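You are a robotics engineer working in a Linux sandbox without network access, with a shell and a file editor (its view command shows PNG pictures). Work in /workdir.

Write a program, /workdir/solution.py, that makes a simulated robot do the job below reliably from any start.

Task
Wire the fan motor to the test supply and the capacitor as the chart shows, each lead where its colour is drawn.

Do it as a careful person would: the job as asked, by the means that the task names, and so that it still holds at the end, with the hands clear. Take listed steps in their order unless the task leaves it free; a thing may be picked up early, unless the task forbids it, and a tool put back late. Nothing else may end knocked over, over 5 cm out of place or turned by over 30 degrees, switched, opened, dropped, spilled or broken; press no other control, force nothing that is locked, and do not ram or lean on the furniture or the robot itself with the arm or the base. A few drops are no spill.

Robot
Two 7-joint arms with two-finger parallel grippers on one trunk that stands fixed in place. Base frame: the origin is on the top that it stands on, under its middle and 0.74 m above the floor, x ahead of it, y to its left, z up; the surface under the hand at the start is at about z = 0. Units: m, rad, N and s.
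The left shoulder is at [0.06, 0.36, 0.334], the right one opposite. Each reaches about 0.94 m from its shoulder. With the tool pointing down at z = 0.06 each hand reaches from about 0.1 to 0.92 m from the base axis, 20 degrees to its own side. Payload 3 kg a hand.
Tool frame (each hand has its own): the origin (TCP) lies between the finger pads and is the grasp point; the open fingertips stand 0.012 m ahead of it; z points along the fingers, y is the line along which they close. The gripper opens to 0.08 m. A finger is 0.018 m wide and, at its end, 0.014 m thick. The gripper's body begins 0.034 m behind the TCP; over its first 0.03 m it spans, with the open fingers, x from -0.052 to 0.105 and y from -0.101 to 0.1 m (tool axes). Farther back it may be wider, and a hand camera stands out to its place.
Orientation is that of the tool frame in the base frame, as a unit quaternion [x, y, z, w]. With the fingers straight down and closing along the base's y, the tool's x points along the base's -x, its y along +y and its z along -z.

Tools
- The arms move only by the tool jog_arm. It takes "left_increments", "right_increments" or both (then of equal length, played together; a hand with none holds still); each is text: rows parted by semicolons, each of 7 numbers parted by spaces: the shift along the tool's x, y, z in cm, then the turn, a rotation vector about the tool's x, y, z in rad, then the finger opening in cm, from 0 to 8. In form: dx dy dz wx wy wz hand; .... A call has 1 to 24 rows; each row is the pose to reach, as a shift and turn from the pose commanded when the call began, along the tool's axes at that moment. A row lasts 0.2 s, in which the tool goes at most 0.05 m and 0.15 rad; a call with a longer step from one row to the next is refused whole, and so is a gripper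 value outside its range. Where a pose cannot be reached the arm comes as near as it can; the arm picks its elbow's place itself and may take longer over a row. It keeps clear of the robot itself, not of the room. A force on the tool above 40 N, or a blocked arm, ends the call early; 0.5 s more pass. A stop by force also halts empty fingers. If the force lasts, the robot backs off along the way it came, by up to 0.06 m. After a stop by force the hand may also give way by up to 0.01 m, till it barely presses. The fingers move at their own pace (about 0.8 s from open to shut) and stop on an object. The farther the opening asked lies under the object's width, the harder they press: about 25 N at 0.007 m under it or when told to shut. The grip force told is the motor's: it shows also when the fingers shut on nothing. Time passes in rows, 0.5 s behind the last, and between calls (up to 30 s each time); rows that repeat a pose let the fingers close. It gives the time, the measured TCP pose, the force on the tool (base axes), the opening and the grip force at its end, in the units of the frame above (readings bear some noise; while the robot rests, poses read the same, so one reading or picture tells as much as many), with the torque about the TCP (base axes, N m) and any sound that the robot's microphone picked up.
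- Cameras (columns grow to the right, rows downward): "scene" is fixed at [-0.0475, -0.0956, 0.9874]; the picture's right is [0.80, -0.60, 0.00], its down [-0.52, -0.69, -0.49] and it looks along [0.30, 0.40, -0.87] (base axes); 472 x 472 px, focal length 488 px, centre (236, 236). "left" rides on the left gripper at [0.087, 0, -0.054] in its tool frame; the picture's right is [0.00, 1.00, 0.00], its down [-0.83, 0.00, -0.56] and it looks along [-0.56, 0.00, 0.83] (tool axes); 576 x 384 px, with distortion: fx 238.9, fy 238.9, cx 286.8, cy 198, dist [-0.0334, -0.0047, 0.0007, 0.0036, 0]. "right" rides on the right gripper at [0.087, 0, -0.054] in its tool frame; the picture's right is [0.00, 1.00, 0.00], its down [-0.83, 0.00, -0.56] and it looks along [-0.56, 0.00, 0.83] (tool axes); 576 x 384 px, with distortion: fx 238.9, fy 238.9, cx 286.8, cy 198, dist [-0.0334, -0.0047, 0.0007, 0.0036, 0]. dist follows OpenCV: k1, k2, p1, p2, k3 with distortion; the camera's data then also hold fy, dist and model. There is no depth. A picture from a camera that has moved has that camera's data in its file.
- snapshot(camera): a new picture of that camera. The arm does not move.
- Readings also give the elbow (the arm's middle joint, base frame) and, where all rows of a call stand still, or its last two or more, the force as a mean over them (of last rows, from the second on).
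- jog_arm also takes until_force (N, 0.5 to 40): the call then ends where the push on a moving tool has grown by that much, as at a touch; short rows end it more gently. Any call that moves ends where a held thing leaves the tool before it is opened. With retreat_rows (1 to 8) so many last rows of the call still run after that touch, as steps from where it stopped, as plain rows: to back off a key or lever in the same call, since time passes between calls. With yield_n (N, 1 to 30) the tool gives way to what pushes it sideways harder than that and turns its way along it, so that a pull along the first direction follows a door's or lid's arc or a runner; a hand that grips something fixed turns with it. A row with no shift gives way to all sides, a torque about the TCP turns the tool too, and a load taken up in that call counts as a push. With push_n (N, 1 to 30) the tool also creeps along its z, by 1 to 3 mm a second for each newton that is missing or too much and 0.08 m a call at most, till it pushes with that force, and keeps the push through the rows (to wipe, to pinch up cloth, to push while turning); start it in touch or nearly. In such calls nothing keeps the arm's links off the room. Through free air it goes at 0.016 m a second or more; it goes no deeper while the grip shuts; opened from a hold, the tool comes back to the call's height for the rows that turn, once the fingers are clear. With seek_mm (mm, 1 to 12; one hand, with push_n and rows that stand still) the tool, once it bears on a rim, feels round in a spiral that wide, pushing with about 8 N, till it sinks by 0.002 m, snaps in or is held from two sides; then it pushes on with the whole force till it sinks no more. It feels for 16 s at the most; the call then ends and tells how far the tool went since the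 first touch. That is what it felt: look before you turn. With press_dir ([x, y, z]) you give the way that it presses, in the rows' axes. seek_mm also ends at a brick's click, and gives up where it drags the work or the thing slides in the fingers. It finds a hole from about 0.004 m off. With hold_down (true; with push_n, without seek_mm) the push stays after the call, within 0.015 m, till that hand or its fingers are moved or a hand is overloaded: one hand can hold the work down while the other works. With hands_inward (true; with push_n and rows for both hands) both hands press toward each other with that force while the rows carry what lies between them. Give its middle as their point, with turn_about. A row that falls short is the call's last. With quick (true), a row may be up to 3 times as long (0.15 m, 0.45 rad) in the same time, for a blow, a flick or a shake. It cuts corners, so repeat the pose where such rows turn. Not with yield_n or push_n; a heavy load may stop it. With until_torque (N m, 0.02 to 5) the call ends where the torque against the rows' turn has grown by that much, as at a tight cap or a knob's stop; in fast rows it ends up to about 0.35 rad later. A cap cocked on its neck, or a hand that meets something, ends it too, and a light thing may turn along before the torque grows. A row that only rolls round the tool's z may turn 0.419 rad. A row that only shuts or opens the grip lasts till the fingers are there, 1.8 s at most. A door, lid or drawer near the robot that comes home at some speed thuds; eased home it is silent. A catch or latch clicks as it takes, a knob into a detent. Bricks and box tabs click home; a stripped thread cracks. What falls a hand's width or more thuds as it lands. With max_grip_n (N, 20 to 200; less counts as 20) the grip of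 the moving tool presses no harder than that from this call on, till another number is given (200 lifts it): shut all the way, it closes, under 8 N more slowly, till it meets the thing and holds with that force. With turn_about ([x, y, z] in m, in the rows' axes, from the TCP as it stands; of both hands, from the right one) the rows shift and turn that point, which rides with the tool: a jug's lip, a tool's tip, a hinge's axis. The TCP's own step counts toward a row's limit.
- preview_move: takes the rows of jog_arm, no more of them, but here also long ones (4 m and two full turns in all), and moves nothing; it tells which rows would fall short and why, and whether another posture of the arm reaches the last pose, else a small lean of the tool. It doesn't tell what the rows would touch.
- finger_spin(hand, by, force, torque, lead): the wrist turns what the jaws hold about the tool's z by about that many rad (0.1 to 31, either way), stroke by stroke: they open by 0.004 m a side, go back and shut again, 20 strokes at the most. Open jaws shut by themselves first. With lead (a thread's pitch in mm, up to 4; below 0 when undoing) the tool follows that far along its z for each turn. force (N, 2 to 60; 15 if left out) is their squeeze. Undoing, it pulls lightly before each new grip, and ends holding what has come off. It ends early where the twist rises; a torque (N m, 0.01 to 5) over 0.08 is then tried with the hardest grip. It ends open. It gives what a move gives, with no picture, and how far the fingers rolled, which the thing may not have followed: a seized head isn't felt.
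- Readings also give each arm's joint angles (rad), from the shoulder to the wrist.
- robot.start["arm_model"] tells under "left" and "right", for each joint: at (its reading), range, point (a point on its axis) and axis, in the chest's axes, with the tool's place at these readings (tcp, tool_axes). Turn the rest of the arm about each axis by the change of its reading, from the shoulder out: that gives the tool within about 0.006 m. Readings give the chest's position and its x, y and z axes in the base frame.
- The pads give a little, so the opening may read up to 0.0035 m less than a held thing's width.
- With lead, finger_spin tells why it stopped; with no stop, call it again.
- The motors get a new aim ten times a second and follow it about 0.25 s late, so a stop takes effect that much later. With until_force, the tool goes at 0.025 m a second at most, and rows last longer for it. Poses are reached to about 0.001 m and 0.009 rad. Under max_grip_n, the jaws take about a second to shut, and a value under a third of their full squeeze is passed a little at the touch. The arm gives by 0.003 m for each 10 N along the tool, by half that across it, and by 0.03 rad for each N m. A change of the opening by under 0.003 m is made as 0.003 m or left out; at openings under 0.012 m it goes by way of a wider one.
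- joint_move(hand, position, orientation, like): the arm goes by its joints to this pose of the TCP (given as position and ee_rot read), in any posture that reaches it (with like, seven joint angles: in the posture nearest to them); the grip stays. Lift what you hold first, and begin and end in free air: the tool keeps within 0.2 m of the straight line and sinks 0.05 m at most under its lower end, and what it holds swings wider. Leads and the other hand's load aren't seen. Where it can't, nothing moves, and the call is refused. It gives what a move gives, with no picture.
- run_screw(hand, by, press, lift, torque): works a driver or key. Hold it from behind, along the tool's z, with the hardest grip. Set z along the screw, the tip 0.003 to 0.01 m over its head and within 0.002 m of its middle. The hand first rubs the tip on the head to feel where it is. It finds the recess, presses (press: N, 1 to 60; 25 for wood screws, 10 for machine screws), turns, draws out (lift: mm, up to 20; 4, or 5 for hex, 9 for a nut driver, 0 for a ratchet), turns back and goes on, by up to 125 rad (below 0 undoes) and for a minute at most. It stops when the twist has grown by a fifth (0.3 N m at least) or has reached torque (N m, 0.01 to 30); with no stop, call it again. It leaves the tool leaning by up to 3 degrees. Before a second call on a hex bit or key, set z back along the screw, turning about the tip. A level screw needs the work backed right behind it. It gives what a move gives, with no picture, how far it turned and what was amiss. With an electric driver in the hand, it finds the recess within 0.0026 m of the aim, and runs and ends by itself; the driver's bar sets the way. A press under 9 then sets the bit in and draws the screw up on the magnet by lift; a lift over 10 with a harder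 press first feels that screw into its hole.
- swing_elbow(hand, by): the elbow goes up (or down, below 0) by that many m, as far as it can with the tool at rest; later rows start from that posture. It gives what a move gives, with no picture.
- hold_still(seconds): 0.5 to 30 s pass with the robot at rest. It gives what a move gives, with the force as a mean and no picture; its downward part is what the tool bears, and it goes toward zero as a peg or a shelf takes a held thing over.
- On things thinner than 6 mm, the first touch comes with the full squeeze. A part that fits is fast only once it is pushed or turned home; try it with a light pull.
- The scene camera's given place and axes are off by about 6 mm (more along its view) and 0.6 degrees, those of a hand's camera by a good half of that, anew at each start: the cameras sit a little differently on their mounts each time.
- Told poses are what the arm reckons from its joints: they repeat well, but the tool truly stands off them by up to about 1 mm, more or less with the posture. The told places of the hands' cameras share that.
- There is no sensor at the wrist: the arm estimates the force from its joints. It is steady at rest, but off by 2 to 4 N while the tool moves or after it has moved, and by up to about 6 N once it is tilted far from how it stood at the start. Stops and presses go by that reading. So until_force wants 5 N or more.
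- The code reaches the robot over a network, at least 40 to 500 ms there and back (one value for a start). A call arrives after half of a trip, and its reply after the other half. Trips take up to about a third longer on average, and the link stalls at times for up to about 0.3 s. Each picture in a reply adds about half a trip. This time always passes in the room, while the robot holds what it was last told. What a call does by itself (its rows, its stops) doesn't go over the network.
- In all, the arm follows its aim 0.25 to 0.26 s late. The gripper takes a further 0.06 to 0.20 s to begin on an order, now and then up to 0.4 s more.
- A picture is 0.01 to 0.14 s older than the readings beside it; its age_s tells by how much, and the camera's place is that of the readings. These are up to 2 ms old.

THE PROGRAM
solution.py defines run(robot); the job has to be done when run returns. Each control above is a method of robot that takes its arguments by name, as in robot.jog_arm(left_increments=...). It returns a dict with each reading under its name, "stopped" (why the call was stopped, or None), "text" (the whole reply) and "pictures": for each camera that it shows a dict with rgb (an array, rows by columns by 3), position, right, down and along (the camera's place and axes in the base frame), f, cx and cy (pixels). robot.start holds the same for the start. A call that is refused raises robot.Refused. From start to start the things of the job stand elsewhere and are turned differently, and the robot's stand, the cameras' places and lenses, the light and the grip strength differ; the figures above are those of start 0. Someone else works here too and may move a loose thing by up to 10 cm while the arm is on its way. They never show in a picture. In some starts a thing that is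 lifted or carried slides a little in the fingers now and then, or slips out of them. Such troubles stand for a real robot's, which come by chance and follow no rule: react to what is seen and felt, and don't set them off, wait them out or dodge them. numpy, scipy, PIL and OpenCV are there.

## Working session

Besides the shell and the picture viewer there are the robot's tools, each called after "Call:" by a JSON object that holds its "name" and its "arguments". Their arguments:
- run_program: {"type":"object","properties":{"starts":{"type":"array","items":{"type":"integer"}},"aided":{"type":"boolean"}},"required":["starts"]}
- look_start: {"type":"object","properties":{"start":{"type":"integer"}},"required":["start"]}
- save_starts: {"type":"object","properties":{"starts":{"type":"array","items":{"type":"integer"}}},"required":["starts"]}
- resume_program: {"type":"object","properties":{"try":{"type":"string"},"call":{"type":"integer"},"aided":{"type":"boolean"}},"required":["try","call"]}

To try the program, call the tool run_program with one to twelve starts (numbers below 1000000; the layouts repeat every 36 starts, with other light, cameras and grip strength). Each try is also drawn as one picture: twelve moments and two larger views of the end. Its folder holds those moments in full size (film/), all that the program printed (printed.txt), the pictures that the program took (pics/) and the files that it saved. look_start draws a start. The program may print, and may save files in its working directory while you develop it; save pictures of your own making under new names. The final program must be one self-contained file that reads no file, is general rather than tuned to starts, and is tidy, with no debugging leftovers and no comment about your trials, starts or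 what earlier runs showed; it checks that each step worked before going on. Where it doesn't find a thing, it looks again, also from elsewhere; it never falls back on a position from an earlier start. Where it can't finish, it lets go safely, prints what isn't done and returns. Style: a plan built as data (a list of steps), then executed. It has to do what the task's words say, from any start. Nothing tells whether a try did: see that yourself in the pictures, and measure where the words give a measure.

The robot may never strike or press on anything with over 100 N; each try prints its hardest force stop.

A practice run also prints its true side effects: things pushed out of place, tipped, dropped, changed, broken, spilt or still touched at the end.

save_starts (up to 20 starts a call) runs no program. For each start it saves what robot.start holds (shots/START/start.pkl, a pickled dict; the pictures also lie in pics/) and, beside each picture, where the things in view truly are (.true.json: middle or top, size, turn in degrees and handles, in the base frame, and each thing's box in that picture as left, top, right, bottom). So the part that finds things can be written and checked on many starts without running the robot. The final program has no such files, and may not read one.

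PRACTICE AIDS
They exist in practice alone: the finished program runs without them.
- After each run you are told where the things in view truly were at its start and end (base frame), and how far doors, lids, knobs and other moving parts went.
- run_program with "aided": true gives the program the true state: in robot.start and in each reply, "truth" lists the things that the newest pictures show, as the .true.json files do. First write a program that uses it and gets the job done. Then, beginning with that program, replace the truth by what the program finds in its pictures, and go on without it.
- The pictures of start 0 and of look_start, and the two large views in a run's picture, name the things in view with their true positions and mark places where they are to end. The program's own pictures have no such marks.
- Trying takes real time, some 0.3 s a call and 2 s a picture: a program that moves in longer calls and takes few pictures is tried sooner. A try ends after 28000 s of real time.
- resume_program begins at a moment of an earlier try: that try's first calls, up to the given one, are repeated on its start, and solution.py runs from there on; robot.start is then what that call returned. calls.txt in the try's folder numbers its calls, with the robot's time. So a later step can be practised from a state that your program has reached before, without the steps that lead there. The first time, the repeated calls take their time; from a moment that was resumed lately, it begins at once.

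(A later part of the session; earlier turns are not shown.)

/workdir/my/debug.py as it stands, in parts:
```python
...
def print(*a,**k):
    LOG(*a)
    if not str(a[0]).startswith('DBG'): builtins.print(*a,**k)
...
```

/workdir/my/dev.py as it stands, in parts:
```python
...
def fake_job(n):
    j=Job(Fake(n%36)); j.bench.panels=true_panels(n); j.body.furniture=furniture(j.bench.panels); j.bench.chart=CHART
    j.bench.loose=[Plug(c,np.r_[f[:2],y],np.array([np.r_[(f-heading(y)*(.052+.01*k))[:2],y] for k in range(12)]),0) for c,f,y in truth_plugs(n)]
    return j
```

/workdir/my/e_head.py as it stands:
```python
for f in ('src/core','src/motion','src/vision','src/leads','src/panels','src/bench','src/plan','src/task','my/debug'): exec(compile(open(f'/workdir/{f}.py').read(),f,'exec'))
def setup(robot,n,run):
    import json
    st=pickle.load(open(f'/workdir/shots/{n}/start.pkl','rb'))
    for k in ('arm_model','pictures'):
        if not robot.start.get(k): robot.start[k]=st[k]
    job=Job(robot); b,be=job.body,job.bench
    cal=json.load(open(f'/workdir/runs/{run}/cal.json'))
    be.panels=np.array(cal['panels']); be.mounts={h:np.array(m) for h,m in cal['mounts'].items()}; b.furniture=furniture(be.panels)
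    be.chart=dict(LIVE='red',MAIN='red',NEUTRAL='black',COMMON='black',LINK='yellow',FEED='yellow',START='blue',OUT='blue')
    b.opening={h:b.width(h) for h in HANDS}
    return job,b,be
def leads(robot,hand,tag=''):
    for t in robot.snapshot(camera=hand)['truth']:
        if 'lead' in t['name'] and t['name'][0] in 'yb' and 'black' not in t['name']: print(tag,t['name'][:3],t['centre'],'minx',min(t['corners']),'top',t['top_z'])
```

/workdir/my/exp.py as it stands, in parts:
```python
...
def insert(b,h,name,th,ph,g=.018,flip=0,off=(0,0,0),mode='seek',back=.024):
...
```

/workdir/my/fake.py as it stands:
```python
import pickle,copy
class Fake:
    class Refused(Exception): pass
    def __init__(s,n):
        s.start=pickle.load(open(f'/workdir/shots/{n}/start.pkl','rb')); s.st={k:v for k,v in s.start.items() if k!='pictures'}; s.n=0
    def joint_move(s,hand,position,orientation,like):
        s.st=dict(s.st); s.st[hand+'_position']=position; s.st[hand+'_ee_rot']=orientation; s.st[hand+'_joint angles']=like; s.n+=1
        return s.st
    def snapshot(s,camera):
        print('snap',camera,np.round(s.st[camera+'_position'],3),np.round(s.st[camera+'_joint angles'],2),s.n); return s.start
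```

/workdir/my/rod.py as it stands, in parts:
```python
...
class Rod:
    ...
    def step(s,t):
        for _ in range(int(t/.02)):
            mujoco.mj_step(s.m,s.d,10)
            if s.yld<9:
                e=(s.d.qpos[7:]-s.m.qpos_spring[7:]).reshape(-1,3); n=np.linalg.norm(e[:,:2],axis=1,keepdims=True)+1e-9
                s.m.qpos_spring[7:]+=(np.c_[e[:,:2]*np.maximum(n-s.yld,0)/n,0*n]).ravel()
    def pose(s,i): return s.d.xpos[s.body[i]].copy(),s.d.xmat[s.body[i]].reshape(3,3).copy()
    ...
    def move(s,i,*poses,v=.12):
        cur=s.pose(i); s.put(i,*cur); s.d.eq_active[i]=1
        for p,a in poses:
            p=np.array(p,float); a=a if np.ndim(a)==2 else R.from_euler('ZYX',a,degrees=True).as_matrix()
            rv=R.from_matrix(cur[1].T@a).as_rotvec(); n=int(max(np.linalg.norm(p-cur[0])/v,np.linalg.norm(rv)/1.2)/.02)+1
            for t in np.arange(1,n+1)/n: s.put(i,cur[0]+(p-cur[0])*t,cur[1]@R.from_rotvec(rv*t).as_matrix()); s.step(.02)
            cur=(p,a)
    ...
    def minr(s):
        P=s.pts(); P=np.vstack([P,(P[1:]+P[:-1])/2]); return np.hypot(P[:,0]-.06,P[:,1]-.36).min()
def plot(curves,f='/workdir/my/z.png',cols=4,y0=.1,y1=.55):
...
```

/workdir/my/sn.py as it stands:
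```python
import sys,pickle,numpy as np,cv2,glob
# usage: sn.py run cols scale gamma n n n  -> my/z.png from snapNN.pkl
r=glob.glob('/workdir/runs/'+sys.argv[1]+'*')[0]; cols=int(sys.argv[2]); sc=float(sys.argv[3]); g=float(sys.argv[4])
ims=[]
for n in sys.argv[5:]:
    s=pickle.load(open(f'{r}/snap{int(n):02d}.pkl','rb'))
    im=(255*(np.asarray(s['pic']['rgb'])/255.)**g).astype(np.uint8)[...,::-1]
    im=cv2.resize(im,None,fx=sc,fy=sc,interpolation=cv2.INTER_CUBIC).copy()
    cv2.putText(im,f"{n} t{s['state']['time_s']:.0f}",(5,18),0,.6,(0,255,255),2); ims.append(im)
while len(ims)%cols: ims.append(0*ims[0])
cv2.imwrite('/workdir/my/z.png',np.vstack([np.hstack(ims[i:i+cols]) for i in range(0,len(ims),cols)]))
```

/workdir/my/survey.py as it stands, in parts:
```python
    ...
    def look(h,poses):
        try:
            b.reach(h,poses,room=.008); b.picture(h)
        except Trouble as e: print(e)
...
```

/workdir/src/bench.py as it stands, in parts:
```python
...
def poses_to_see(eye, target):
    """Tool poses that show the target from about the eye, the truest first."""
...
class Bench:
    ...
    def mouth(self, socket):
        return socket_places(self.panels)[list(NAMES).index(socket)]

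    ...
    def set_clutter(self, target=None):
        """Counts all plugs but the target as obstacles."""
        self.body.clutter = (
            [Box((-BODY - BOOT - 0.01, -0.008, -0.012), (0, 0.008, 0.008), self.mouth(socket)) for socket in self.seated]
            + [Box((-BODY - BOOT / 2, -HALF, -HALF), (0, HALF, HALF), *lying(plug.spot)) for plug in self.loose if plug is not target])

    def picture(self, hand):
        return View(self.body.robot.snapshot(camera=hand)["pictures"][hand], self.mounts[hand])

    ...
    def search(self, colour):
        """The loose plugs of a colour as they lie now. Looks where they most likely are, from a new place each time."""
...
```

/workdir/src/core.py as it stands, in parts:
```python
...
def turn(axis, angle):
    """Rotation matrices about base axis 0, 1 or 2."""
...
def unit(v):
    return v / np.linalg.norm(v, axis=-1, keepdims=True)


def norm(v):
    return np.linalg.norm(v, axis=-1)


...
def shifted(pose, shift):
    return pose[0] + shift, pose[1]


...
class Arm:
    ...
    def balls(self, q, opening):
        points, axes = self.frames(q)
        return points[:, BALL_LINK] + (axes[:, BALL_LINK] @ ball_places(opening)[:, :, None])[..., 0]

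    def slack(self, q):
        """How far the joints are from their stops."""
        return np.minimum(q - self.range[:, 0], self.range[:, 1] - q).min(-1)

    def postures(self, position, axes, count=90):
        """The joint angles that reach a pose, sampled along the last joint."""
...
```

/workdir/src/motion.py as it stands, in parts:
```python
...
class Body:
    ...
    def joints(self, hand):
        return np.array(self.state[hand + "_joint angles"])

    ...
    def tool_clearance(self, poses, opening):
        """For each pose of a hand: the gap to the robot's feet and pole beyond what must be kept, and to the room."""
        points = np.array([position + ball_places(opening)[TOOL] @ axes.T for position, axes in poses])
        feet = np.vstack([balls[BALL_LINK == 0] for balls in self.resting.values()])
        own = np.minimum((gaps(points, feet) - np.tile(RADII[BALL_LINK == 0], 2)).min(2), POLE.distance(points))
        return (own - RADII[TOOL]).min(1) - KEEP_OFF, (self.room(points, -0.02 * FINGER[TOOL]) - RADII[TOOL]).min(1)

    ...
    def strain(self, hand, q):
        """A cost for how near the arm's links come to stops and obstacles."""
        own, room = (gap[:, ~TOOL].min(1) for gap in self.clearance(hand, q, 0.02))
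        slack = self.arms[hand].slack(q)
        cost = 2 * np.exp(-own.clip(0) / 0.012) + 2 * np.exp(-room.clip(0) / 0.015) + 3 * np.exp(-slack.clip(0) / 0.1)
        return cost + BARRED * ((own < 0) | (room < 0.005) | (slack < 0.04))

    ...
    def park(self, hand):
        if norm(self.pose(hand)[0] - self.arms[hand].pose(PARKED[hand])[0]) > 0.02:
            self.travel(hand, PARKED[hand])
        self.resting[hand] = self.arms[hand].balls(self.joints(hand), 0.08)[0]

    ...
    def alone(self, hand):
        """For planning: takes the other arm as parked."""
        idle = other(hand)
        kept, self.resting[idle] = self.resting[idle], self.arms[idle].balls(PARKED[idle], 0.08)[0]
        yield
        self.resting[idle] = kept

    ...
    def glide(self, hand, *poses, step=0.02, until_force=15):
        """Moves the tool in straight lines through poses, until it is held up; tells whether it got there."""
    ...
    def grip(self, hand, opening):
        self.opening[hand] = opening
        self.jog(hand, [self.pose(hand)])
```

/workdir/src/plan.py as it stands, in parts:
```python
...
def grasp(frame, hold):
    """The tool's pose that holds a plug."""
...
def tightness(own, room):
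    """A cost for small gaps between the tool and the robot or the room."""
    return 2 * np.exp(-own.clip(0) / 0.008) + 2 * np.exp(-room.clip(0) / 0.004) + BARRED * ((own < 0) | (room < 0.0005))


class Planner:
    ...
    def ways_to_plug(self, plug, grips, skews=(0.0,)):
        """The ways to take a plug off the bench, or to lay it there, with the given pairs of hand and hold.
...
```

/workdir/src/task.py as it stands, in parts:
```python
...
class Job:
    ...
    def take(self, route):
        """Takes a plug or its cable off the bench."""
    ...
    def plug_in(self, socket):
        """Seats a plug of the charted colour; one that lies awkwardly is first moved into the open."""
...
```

View /workdir/my/z.png

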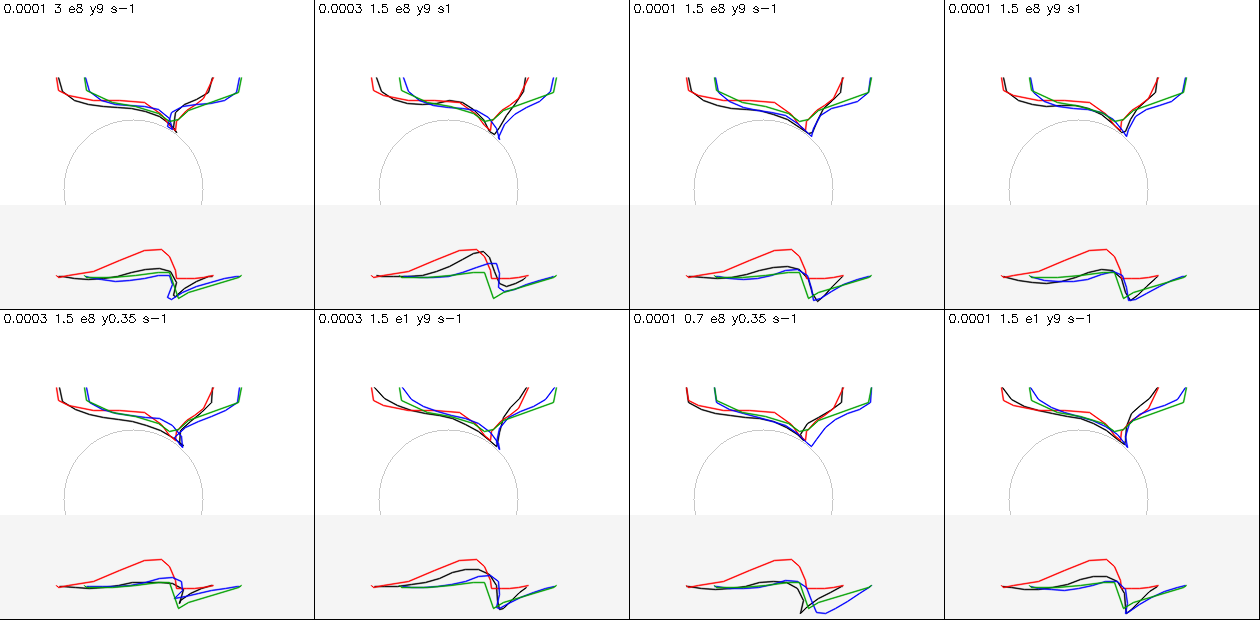

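```bash
cd /workdir; cat > my/r3.py <<'E'
import sys,time,itertools; sys.path.insert(0,'/workdir/my'); from rod import *
np.set_printoptions(linewidth=200)
def sim(side,y0,y1,r0,r1,**k):
    r=Rod((.15,.17,0),side,**k)
    r.move(0,((.2,y0,.042),(0,0,0)),((.26,y0,.042),(0,0,r0)))
    r.move(1,((.24,.15,.09),(0,0,0)),((.24,.3,.09),(0,0,0)),((.26,y1,.08),(0,0,r1)),((.235,y1,.042),(0,0,r1)),((.26,y1,.042),(0,0,r1))); r.step(1); return r
rolls=(-170,-130,-90,-45,0,45,90,130,170)
for side in (-1,1):
  for y0,y1 in((.245,.47),):
    print('side',side,y0,'rows r0, cols r1',rolls)
    for r0 in rolls: print(r0,[int(sim(side,y0,y1,r0,r1,EI=2e-4,tw=2,end=8,yld=.5).minr()*1000) for r1 in rolls])
E
OMP_NUM_THREADS=1 python my/r3.py 2>&1 | tail -22
```

```text
side -1 0.245 rows r0, cols r1 (-170, -130, -90, -45, 0, 45, 90, 130, 170)
-170 [101, 102, 102, 102, 101, 101, 105, 113, 107]
-130 [102, 102, 102, 101, 101, 101, 101, 111, 109]
-90 [102, 102, 102, 102, 101, 102, 102, 105, 114]
-45 [101, 102, 101, 101, 101, 101, 101, 101, 101]
0 [101, 101, 101, 101, 102, 102, 101, 101, 101]
45 [101, 101, 101, 101, 101, 101, 101, 101, 101]
90 [102, 102, 106, 102, 101, 101, 101, 101, 101]
130 [102, 102, 108, 114, 108, 103, 101, 102, 104]
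170 [102, 105, 114, 109, 101, 101, 101, 101, 101]
side 1 0.245 rows r0, cols r1 (-170, -130, -90, -45, 0, 45, 90, 130, 170)
-170 [101, 101, 101, 101, 102, 102, 101, 102, 102]
-130 [101, 101, 101, 101, 101, 103, 101, 101, 103]
-90 [101, 101, 101, 101, 104, 106, 104, 106, 107]
-45 [101, 101, 101, 101, 101, 101, 101, 101, 116]
0 [101, 101, 101, 102, 114, 119, 115, 114, 116]
45 [101, 103, 101, 102, 111, 119, 116, 116, 117]
90 [101, 101, 101, 101, 110, 111, 113, 117, 114]
130 [101, 101, 101, 106, 115, 113, 108, 109, 119]
170 [108, 105, 106, 119, 123, 124, 107, 127, 127]
```

```bash
cd /workdir; cat > my/r4.py <<'E'
import sys,time,itertools; sys.path.insert(0,'/workdir/my'); from rod import *
out=[]
for r0,r1,yld in ((0,0,.5),(0,0,9),(30,30,.5),(0,-40,.5)):
    y0,y1=.245,.47
    r=Rod((.15,.17,0),1,EI=2e-4,tw=2,end=8,yld=yld)
    r.move(0,((.2,y0,.042),(0,0,0)),((.26,y0,.042),(0,0,r0))); Ps=[]
    for p in(((.24,.15,.09),(0,0,0)),((.24,.3,.09),(0,0,0)),((.26,y1,.08),(0,0,r1))):
        r.move(1,p); out.append((f'{r0} {r1} {yld} {p[0]}',[r.pts()]))
    r.move(1,((.235,y1,.042),(0,0,r1)),((.26,y1,.042),(0,0,r1))); r.step(1); out.append((f'end {r.minr():.3f}',[r.pts()]))
plot(out)
E
OMP_NUM_THREADS=1 python my/r4.py 2>&1 | tail -22; python - <<'E'
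import cv2
a=cv2.imread('/workdir/my/z.png'); cv2.imwrite('/workdir/my/z.png',cv2.resize(a,None,fx=.8,fy=.8,interpolation=cv2.INTER_AREA))
E
```

```text
(no output)
```

View /workdir/my/z.png

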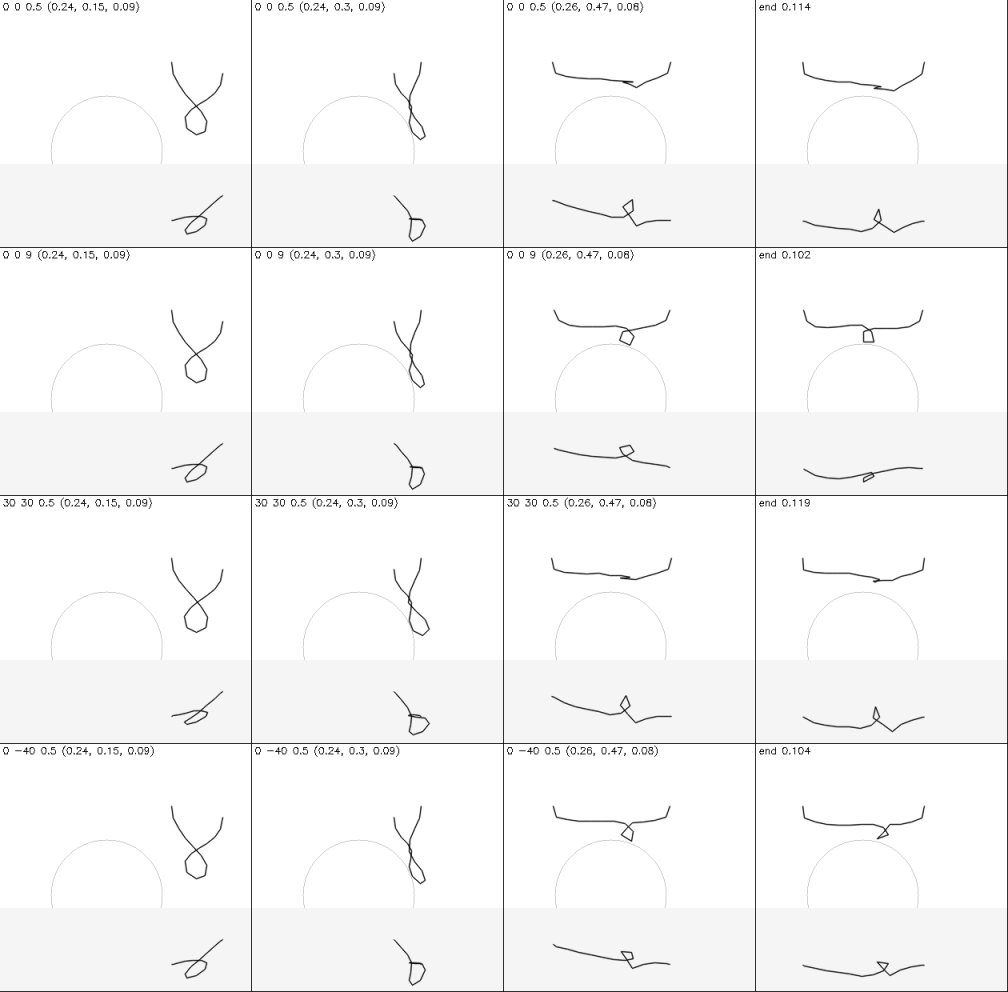

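```bash
cd /workdir; cat > my/r5.py <<'E'
import sys,time,itertools; sys.path.insert(0,'/workdir/my'); from rod import *
def bx(x0,x1,y0,y1,z0,z1): return f'<geom type="box" pos="{(x0+x1)/2} {(y0+y1)/2} {(z0+z1)/2}" size="{(x1-x0)/2} {(y1-y0)/2} {(z1-z0)/2}"/>'
def seat(side,y0,y1,r0=0,r1=0,**k):
    r=Rod((.15,.17,0),side,**k)
    r.move(0,((.2,y0,.042),(0,0,0)),((.26,y0,.042),(0,0,r0)))
    if side>0: r.move(1,((.22,.3,.008),(0,0,0)))
    else: r.move(1,((.24,.15,.09),(0,0,0)))
    r.move(1,((.24,.3,.09),(0,0,0)),((.26,y1,.08),(0,0,r1)),((.235,y1,.042),(0,0,r1)),((.26,y1,.042),(0,0,r1))); r.step(.5); return r
def finger(r,*ps):
    r.d.mocap_pos[2]=ps[0]
    for a,b in zip(ps,ps[1:]):
        for t in np.linspace(0,1,60): r.d.mocap_pos[2]=np.array(a)*(1-t)+np.array(b)*t; r.step(.02)
if __name__=='__main__':
  out=[]
  for side,yld,fl in itertools.product((1,-1),(9,.6,.35),(0,)):
    r=seat(side,.245,.47,EI=2e-4,tw=2,end=8,yld=yld,fl=fl); Ps=[r.pts()]
    r.m.geom_size[2,1]=.08
    finger(r,(.13,.26,.03),(.19,.31,.03),(.27,.35,.03)); Ps.append(r.pts())
    finger(r,(.27,.35,.03),(.25,.35,.03),(.25,.35,.3)); r.step(1); Ps.append(r.pts()); out.append((f'{side} {yld} {fl} {r.minr():.3f}',Ps))
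  plot(out,cols=3)
E
OMP_NUM_THREADS=1 python my/r5.py 2>&1 | tail -22
```

```text
(no output)
```

View /workdir/my/z.png

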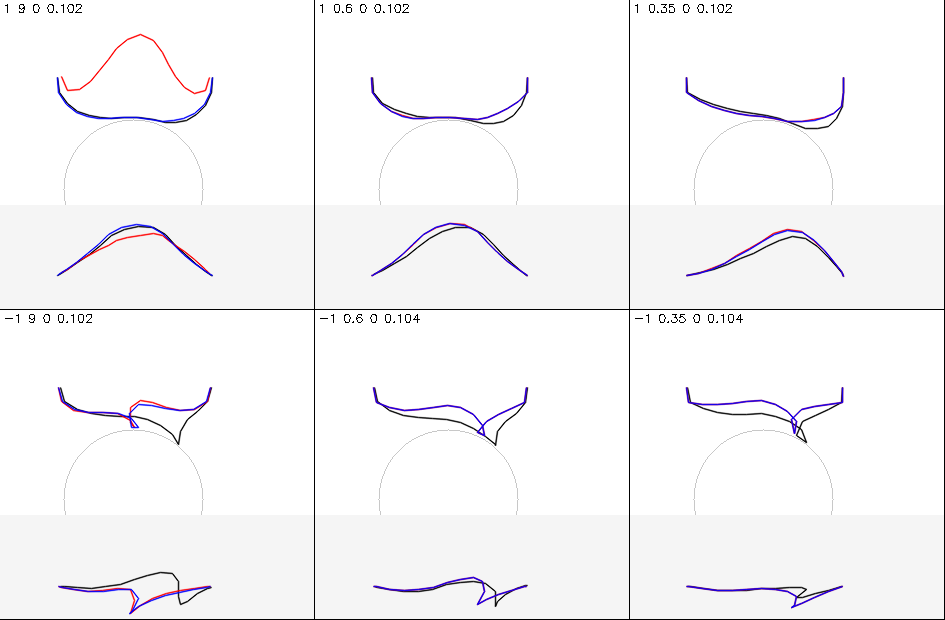

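```bash
cd /workdir; cat > solution.py <<'E'
exec(open('/workdir/my/e_head.py').read())
def run(robot):
    job,b,be=setup(robot,19,'022_start19'); b.opening['left']=0
    b.park=lambda h:None
    be.look('right',poses_to_see(np.array((.14,.08,.2)),np.array((.2,.33,.09)))); leads(robot,'right','a')
    p0=b.pose('left')
    b.glide('left',shifted(p0,np.array([0.01,0,.08])))
    for k in range(14):
        r=b.jog('left',[shifted(p0,np.array([.01,0,.08])+unit(np.array([.15,.6,.8]))*(.06+.006*k+.003*j)) for j in (0,1,1,1)] if k else [shifted(p0,np.array([.01,0,.08])+unit(np.array([.15,.6,.8]))*.02*j) for j in (1,2,3,3,3)])
        f=np.array(r['left_ft_force']); 
        if k==0: f0=f
        print(k,b.pose('left')[0],(f-f0).round(1),r['stopped'])
        if norm(f-f0)>7 or r['stopped']: break
    be.picture('right'); leads(robot,'right','taut')
    b.glide('left',shifted(p0,np.array([0.01,0,.08])),p0)
    be.picture('right'); leads(robot,'right','b')
    robot.hold_still(seconds=20)
    be.picture('right'); leads(robot,'right','c')
E
```

```text
(no output)
```

Call:
{"name": "resume_program", "arguments": {"try": "022_start19", "call": 132, "aided": true}}

```text
start 19: the program crashed; ended at 348 s after 7 calls; force stops 0; side effects: rt yellow lead b is still touched; rt yellow lead is still touched; picture: runs/025_start19/film.png
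truly, at the start (base frame, m): black patch lead middle [0.201, 0.9, 0.003]; black plug middle [0.175, 0.79, 0.007], turned 180.0 degrees; black plug middle [0.227, 0.789, 0.007], turned 180.0 degrees; red patch lead middle [0.318, 0.888, 0.003]; red plug middle [0.287, 0.778, 0.007], turned 178.0 degrees; red plug middle [0.339, 0.776, 0.007], turned 178.0 degrees; yellow patch lead middle [0.119, 0.148, 0.003]; yellow plug middle [0.159, 0.254, 0.007], turned -34.0 degrees; yellow plug middle [0.202, 0.226, 0.007], turned -34.0 degrees; blue patch lead middle [0.385, -0.01, 0.003]; blue plug middle [0.366, 0.102, 0.007], turned -4.0 degrees; blue plug middle [0.418, 0.098, 0.007], turned -4.0 degrees
truly, at the end (base frame, m): black patch lead middle [0.201, 0.9, 0.003]; black plug middle [0.175, 0.79, 0.007], turned 180.0 degrees; yellow patch lead middle [0.186, 0.329, 0.096]; yellow plug middle [0.248, 0.245, 0.042], turned -90.0 degrees; yellow plug middle [0.241, 0.4, 0.134], turned -112.0 degrees; blue patch lead middle [0.385, -0.01, 0.003]; blue plug middle [0.366, 0.102, 0.007], turned -4.0 degrees; blue plug middle [0.418, 0.098, 0.007], turned -4.0 degrees
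a yel [0.18, 0.331, 0.081] minx [0.184, 0.238, 0.049] top 0.127
a blu [0.385, -0.01, 0.003] minx [0.358, -0.068, 0.002] top 0.007
0 [0.2372 0.4036 0.1436] [0. 0. 0.] None
Traceback (most recent call last):
  File "solution.py", line 9, in run
    r=b.jog('left',[shifted(p0,np.array([.01,0,.08])+unit(np.array([.15,.6,.8]))*(.06+.006*k+.003*j)) for j in (0,1,1,1)] if k else [shifted(p0,np.array([.01,0,.08])+unit(np.array([.15,.6,.8]))*.02*j) for j in (1,2,3,3,3)])
  File "src/motion", line 282, in jog
Refused: row 1 steps farther than a row can; nothing moved
```

```bash
cd /workdir; python my/sn.py 025_start19 2 1.1 .8 1 2 3 4
```

```text
Traceback (most recent call last):
  File "/workdir/my/sn.py", line 6, in <module>
    s=pickle.load(open(f'{r}/snap{int(n):02d}.pkl','rb'))
                  ~~~~^^^^^^^^^^^^^^^^^^^^^^^^^^^^^^^^^^
FileNotFoundError: [Errno 2] No such file or directory: '/workdir/runs/025_start19/snap02.pkl'
```

View /workdir/my/z.png

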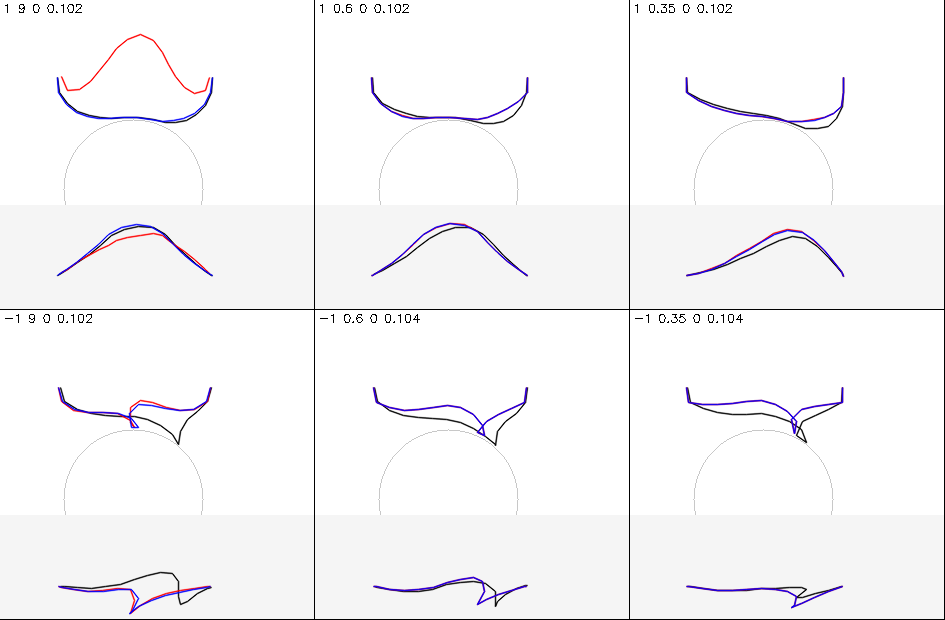

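```bash
cd /workdir; cat > solution.py <<'E'
exec(open('/workdir/my/e_head.py').read())
def run(robot):
    job,b,be=setup(robot,19,'022_start19'); b.opening['left']=0
    b.park=lambda h:None
    be.look('right',poses_to_see(np.array((.14,.08,.2)),np.array((.2,.33,.09)))); leads(robot,'right','a')
    p0=b.pose('left')
    p1=shifted(p0,np.array([0.012,.05,.03])); d=unit(np.array([0.05,1,.15]))
    print(b.glide('left',p1,shifted(p1,d*.04)))
    for k in range(16):
        r=b.jog('left',[shifted(p1,d*(.04+.005*k))]*3)
        f=np.array(r['left_ft_force']); 
        if k==0: f0=f
        print(k,b.pose('left')[0],(f-f0).round(1),r['stopped'])
        if norm(f-f0)>7 or r['stopped']: break
    be.picture('right'); leads(robot,'right','taut')
    b.glide('left',p1,p0)
    be.picture('right'); leads(robot,'right','b')
    robot.hold_still(seconds=20)
    be.picture('right'); leads(robot,'right','c')
E
```

```text
(no output)
```

Call:
{"name": "resume_program", "arguments": {"try": "022_start19", "call": 132, "aided": true}}

```text
start 19: the program crashed; ended at 355 s after 12 calls; force stops 0; side effects: rt yellow lead b is still touched; picture: runs/026_start19/film.png
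truly, at the start (base frame, m): black patch lead middle [0.201, 0.9, 0.003]; black plug middle [0.175, 0.79, 0.007], turned 180.0 degrees; black plug middle [0.227, 0.789, 0.007], turned 180.0 degrees; red patch lead middle [0.318, 0.888, 0.003]; red plug middle [0.287, 0.778, 0.007], turned 178.0 degrees; red plug middle [0.339, 0.776, 0.007], turned 178.0 degrees; yellow patch lead middle [0.119, 0.148, 0.003]; yellow plug middle [0.159, 0.254, 0.007], turned -34.0 degrees; yellow plug middle [0.202, 0.226, 0.007], turned -34.0 degrees; blue patch lead middle [0.385, -0.01, 0.003]; blue plug middle [0.366, 0.102, 0.007], turned -4.0 degrees; blue plug middle [0.418, 0.098, 0.007], turned -4.0 degrees
truly, at the end (base frame, m): black patch lead middle [0.201, 0.9, 0.003]; yellow patch lead middle [0.192, 0.365, 0.081]; yellow plug middle [0.248, 0.245, 0.042], turned -90.0 degrees; yellow plug middle [0.247, 0.47, 0.112], turned -112.0 degrees; blue patch lead middle [0.385, -0.01, 0.003]; blue plug middle [0.366, 0.102, 0.007], turned -4.0 degrees; blue plug middle [0.418, 0.098, 0.007], turned -4.0 degrees
a yel [0.18, 0.331, 0.081] minx [0.184, 0.238, 0.049] top 0.127
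a blu [0.385, -0.01, 0.003] minx [0.358, -0.068, 0.002] top 0.007
False
0 [0.2433 0.4609 0.1235] [0. 0. 0.] None
1 [0.2435 0.4638 0.1232] [ 0.2  0.9 -0.7] None
2 [0.2435 0.4668 0.1231] [ 0.3 -1.  -1.4] None
3 [0.2435 0.469  0.1224] [ 1.8 -0.8 -2.5] None
4 [0.2433 0.4713 0.1222] [ 0.2 -1.2 -2.1] None
5 [0.2439 0.4736 0.1218] [-1.1 -1.7 -1.5] None
Traceback (most recent call last):
  File "solution.py", line 10, in run
    r=b.jog('left',[shifted(p1,d*(.04+.005*k))]*3)
  File "src/motion", line 282, in jog
Refused: row 1 steps farther than a row can; nothing moved
```

```bash
cd /workdir; python my/sn.py 026_start19 2 1.1 .8 1 2 3 4
```

```text
Traceback (most recent call last):
  File "/workdir/my/sn.py", line 6, in <module>
    s=pickle.load(open(f'{r}/snap{int(n):02d}.pkl','rb'))
                  ~~~~^^^^^^^^^^^^^^^^^^^^^^^^^^^^^^^^^^
FileNotFoundError: [Errno 2] No such file or directory: '/workdir/runs/026_start19/snap02.pkl'
```

View /workdir/my/z.png

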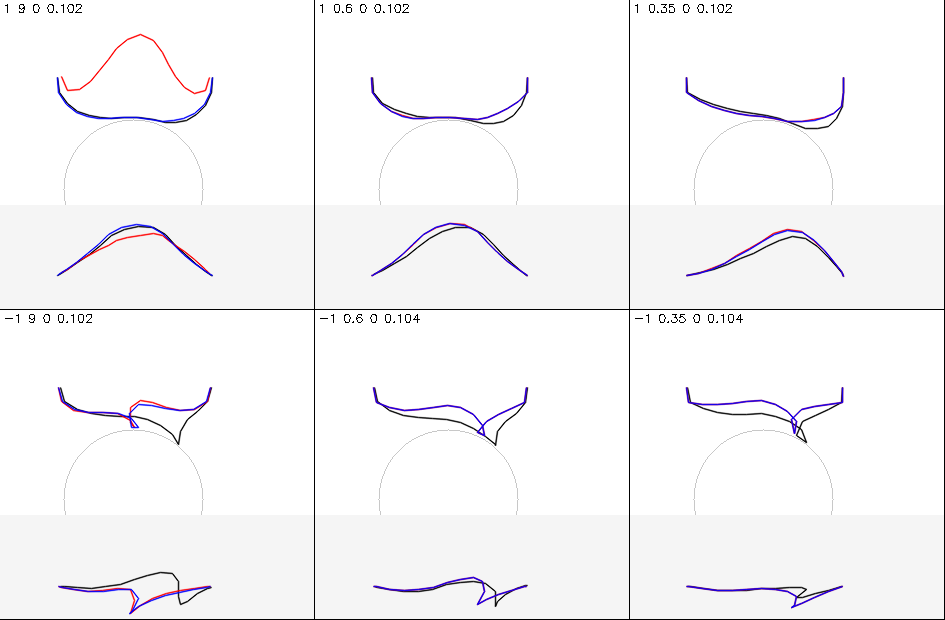

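```bash
cd /workdir; cat > my/t12.py <<'E'
exec(open('/workdir/my/dev.py').read())
for n in (5,2):
  j=fake_job(n); b=j.body; be=j.bench; be.loose=[]
  for socket,seated in (('START',[]),('START',['LINK']),('LINK',[]),('LINK',['START'])):
    be.seated=set(seated); be.set_clutter()
    for hand in HANDS:
      out=[]
      for flip in (0,1):
       for pitch in (-10,-5,0,5,10,15,20,25):
        for roll in range(-60,61,10):
         for back in (.012,.02):
          hold=Hold(flip,np.radians(pitch),back,.004); home=grasp((be.mouth(socket),turn(0,np.radians(roll))),hold); before=shifted(home,-(PIN+.003)*EX)
          own,room=b.tool_clearance([home,before],AJAR)
          if own.min()>0 and room.min()>0:
            with b.alone(hand):
              q=b.postures(hand,before); q2=b.postures(hand,home)
              if len(q) and len(q2): out.append((round(float(b.strain(hand,q).min()+tightness(own,room).max()),1),flip,pitch,roll,back,int(own.min()*1000),int(room.min()*1000),round(float(b.arms[hand].slack(q[:1])[0]),2)))
      print(n,socket,seated,hand,len(out),sorted(out)[:5])
E
OMP_NUM_THREADS=1 python my/t12.py
```

```text
5 START [] left 19 [(1.4, 1, 5, -10, 0.02, 16, 5, 0.16), (1.4, 1, 25, -30, 0.012, 8, 5, 0.25), (1.8, 1, 25, -40, 0.02, 10, 4, 0.14), (2.0, 1, 0, 0, 0.02, 16, 2, 0.15), (2.0, 1, 5, 0, 0.02, 10, 6, 0.1)]
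5 START [] right 5 [(2.5, 1, 0, 40, 0.02, 3, 3, 0.54), (2.6, 1, 5, 40, 0.012, 4, 2, 0.5), (2.7, 1, 0, 40, 0.012, 11, 0, 0.55), (2.8, 1, -5, 40, 0.02, 10, 0, 0.56), (3.5, 1, 0, 30, 0.02, 4, 1, 0.62)]
5 START ['LINK'] left 12 [(2.0, 1, 0, 0, 0.02, 16, 2, 0.15), (2.5, 1, 5, 0, 0.02, 10, 5, 0.1), (2.6, 1, 5, 0, 0.012, 17, 1, 0.12), (2.7, 1, 5, -10, 0.02, 16, 0, 0.16), (2.8, 1, 0, 40, 0.02, 3, 3, 0.22)]
5 START ['LINK'] right 5 [(2.5, 1, 0, 40, 0.02, 3, 3, 0.54), (2.6, 1, 5, 40, 0.012, 4, 2, 0.5), (2.7, 1, 0, 40, 0.012, 11, 0, 0.55), (2.8, 1, -5, 40, 0.02, 10, 0, 0.56), (3.5, 1, 0, 30, 0.02, 4, 1, 0.62)]
5 LINK [] left 41 [(0.6, 0, 15, -20, 0.02, 17, 8, 0.26), (0.7, 0, 20, -20, 0.02, 13, 12, 0.24), (0.7, 1, 25, -30, 0.02, 20, 10, 0.19), (0.8, 0, 20, -20, 0.012, 16, 5, 0.26), (0.8, 0, 25, -20, 0.012, 12, 6, 0.24)]
5 LINK [] right 0 []
5 LINK ['START'] left 40 [(0.7, 0, 15, -20, 0.02, 17, 8, 0.26), (0.8, 0, 20, -20, 0.012, 16, 5, 0.26), (0.8, 1, 25, -30, 0.02, 20, 10, 0.19), (0.9, 0, 10, -20, 0.02, 21, 5, 0.26), (0.9, 0, 15, -20, 0.012, 21, 4, 0.28)]
5 LINK ['START'] right 0 []
2 START [] left 5 [(2.5, 1, 0, 30, 0.02, 3, 1, 0.21), (2.7, 1, 0, 0, 0.02, 3, 2, 0.11), (2.8, 1, 0, 20, 0.02, 3, 1, 0.15), (3.6, 1, 5, 0, 0.012, 4, 1, 0.07), (3.8, 1, 0, 10, 0.02, 3, 1, 0.11)]
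2 START [] right 5 [(1.8, 1, 0, 40, 0.02, 3, 3, 0.39), (2.0, 1, -5, 40, 0.02, 8, 0, 0.45), (2.0, 1, 0, 40, 0.012, 11, 0, 0.4), (2.1, 1, 5, 40, 0.012, 5, 2, 0.35), (2.3, 1, 0, 30, 0.02, 3, 1, 0.65)]
2 START ['LINK'] left 5 [(2.5, 1, 0, 30, 0.02, 3, 1, 0.21), (2.8, 1, 0, 20, 0.02, 3, 1, 0.15), (3.2, 1, 0, 0, 0.02, 3, 2, 0.11), (3.7, 1, 5, 0, 0.012, 4, 1, 0.07), (4.1, 1, 0, 10, 0.02, 3, 1, 0.11)]
2 START ['LINK'] right 5 [(1.8, 1, 0, 40, 0.02, 3, 3, 0.39), (2.0, 1, -5, 40, 0.02, 8, 0, 0.45), (2.0, 1, 0, 40, 0.012, 11, 0, 0.4), (2.1, 1, 5, 40, 0.012, 5, 2, 0.35), (2.3, 1, 0, 30, 0.02, 3, 1, 0.65)]
2 LINK [] left 5 [(2.1, 1, 25, -30, 0.012, 5, 5, 0.22), (2.2, 1, 25, -40, 0.02, 5, 4, 0.15), (2.5, 1, 20, -30, 0.02, 6, 0, 0.23), (2.9, 1, 0, 30, 0.02, 3, 1, 0.17), (4.1, 1, 20, -20, 0.012, 7, 1, 0.14)]
2 LINK [] right 1 [(3.4, 1, 0, 30, 0.02, 3, 1, 0.68)]
2 LINK ['START'] left 4 [(2.2, 1, 25, -40, 0.02, 5, 4, 0.15), (2.2, 1, 25, -30, 0.012, 5, 5, 0.22), (2.5, 1, 20, -30, 0.02, 6, 0, 0.23), (4.1, 1, 20, -20, 0.012, 7, 1, 0.14)]
2 LINK ['START'] right 0 []
```

```bash
cd /workdir; cat > solution.py <<'E'
exec(open('/workdir/my/e_head.py').read())
def run(robot):
    job,b,be=setup(robot,5,'022_start5'); pl=job.planner
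    for h in HANDS: b.grip(h,.03)
    b.park('right')
    job.plug_in('OUT')
    plug=be.search('blue')[0]; be.set_clutter(plug)
    way=min(pl.ways_to_plug(plug,[('right',Hold(0,0,.014,.004))]),key=lambda w:w.costs.min())
    q=way.postures[way.costs.argmin()]
    job.take(Route(way,way,q[None],0))
    at=lambda y,z=.042,x=.26,yaw=0:grasp((np.array([x,y,z]),turn(2,yaw)),way.hold)
    b.glide('right',way.poses[0],at(0.0,.07),at(0.0))
    b.resting['right']=b.arms['right'].balls(b.joints('right'),.02)[0]
    b.park=lambda h:None
    be.look('left',poses_to_see(np.array((.17,.24,.25)),np.array((.17,.13,.0))))
    leads(robot,'left','first')
    for span in (.24,.27,.29,.30):
        b.glide('right',at(.205-span),until_force=8); r=robot.hold_still(seconds=1); print(span,r['right_ft_force'],b.pose('right')[0]); be.picture('left')
        b.glide('right',at(0.0)); r=robot.hold_still(seconds=1); print(r['right_ft_force']); be.picture('left'); leads(robot,'left',span)
    robot.hold_still(seconds=30); be.picture('left'); leads(robot,'left','later')
E
sed -i "s/if 'lead' in t\['name'\] and t\['name'\]\[0\] in 'yb' and 'black' not in t\['name'\]:/if 'lead' in t['name'] and t['name'][0] in 'yb' and 'black' not in t['name'] and t['top_z']>.02:/" my/e_head.py
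```

```text
(no output)
```

Call:
{"name": "run_program", "arguments": {"starts": [5], "aided": true}}

```text
start 5: the program ran to its end; ended at 178 s after 80 calls; force stops 0; side effects: rt blue lead b is still touched; picture: runs/027_start5/film.png
truly, at the start (base frame, m): black patch lead middle [0.111, 0.849, 0.003]; black plug middle [0.102, 0.735, 0.007], turned -171.0 degrees; black plug middle [0.154, 0.744, 0.007], turned -171.0 degrees; red patch lead middle [0.399, 0.865, 0.003]; red plug middle [0.39, 0.751, 0.007], turned -171.0 degrees; red plug middle [0.442, 0.759, 0.007], turned -171.0 degrees; blue patch lead middle [0.264, -0.008, 0.003]; blue plug middle [0.3, 0.1, 0.007], turned -32.0 degrees; blue plug middle [0.344, 0.073, 0.007], turned -32.0 degrees
truly, at the end (base frame, m): black patch lead middle [0.111, 0.849, 0.003]; black plug middle [0.102, 0.735, 0.007], turned -171.0 degrees; black plug middle [0.154, 0.744, 0.007], turned -171.0 degrees; red patch lead middle [0.399, 0.865, 0.003]; red plug middle [0.39, 0.751, 0.007], turned -171.0 degrees; red plug middle [0.442, 0.759, 0.007], turned -171.0 degrees; yellow patch lead middle [0.151, 0.099, 0.003]; yellow plug middle [0.093, 0.196, 0.007], turned 15.0 degrees; yellow plug middle [0.142, 0.212, 0.007], turned 23.0 degrees; blue patch lead middle [0.151, 0.102, 0.021]; blue plug middle [0.248, 0.205, 0.042], turned -90.0 degrees; blue plug middle [0.247, -0.001, 0.041], turned -90.0 degrees; slot wedge middle [0.246, -0.185, 0.039], turned -90.0 degrees
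first blu [0.151, 0.101, 0.022] minx [0.138, 0.038, 0.017] top 0.042
0.24 [-0.5, 1.2, -0.6] [ 0.2462 -0.0347  0.0501]
[0.9, 0.3, -1.3]
0.24 blu [0.151, 0.102, 0.022] minx [0.137, 0.039, 0.017] top 0.042
0.27 [-0.4, 0.8, -0.4] [ 0.2459 -0.0653  0.0497]
[0.3, -0.1, -0.4]
0.27 blu [0.151, 0.102, 0.022] minx [0.133, 0.158, 0.017] top 0.042
0.29 [0.3, 0.2, -0.4] [ 0.2458 -0.0847  0.0499]
[-0.1, 0.1, -1.0]
0.29 blu [0.151, 0.102, 0.021] minx [0.13, 0.05, 0.012] top 0.042
0.3 [0.3, 0.9, -0.4] [ 0.2458 -0.0941  0.0515]
[-0.1, -0.7, -0.9]
0.3 blu [0.151, 0.102, 0.021] minx [0.124, 0.147, 0.013] top 0.042
later blu [0.151, 0.102, 0.021] minx [0.124, 0.147, 0.013] top 0.042
```

```bash
cd /workdir; ls runs/027_start5/snap*| tail -11 | tr '\n' ' '; N=$(ls runs/027_start5/snap* | wc -l); python my/sn.py 027_start5 3 .8 .8 $((N-9)) $((N-8)) $((N-7)) $((N-6)) $((N-5)) $((N-4)) $((N-3)) $((N-2)) $((N-1))
```

```text
runs/027_start5/snap05.pkl runs/027_start5/snap06.pkl runs/027_start5/snap07.pkl runs/027_start5/snap08.pkl runs/027_start5/snap09.pkl runs/027_start5/snap10.pkl runs/027_start5/snap11.pkl runs/027_start5/snap12.pkl runs/027_start5/snap13.pkl runs/027_start5/snap14.pkl runs/027_start5/snap15.pkl 
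```

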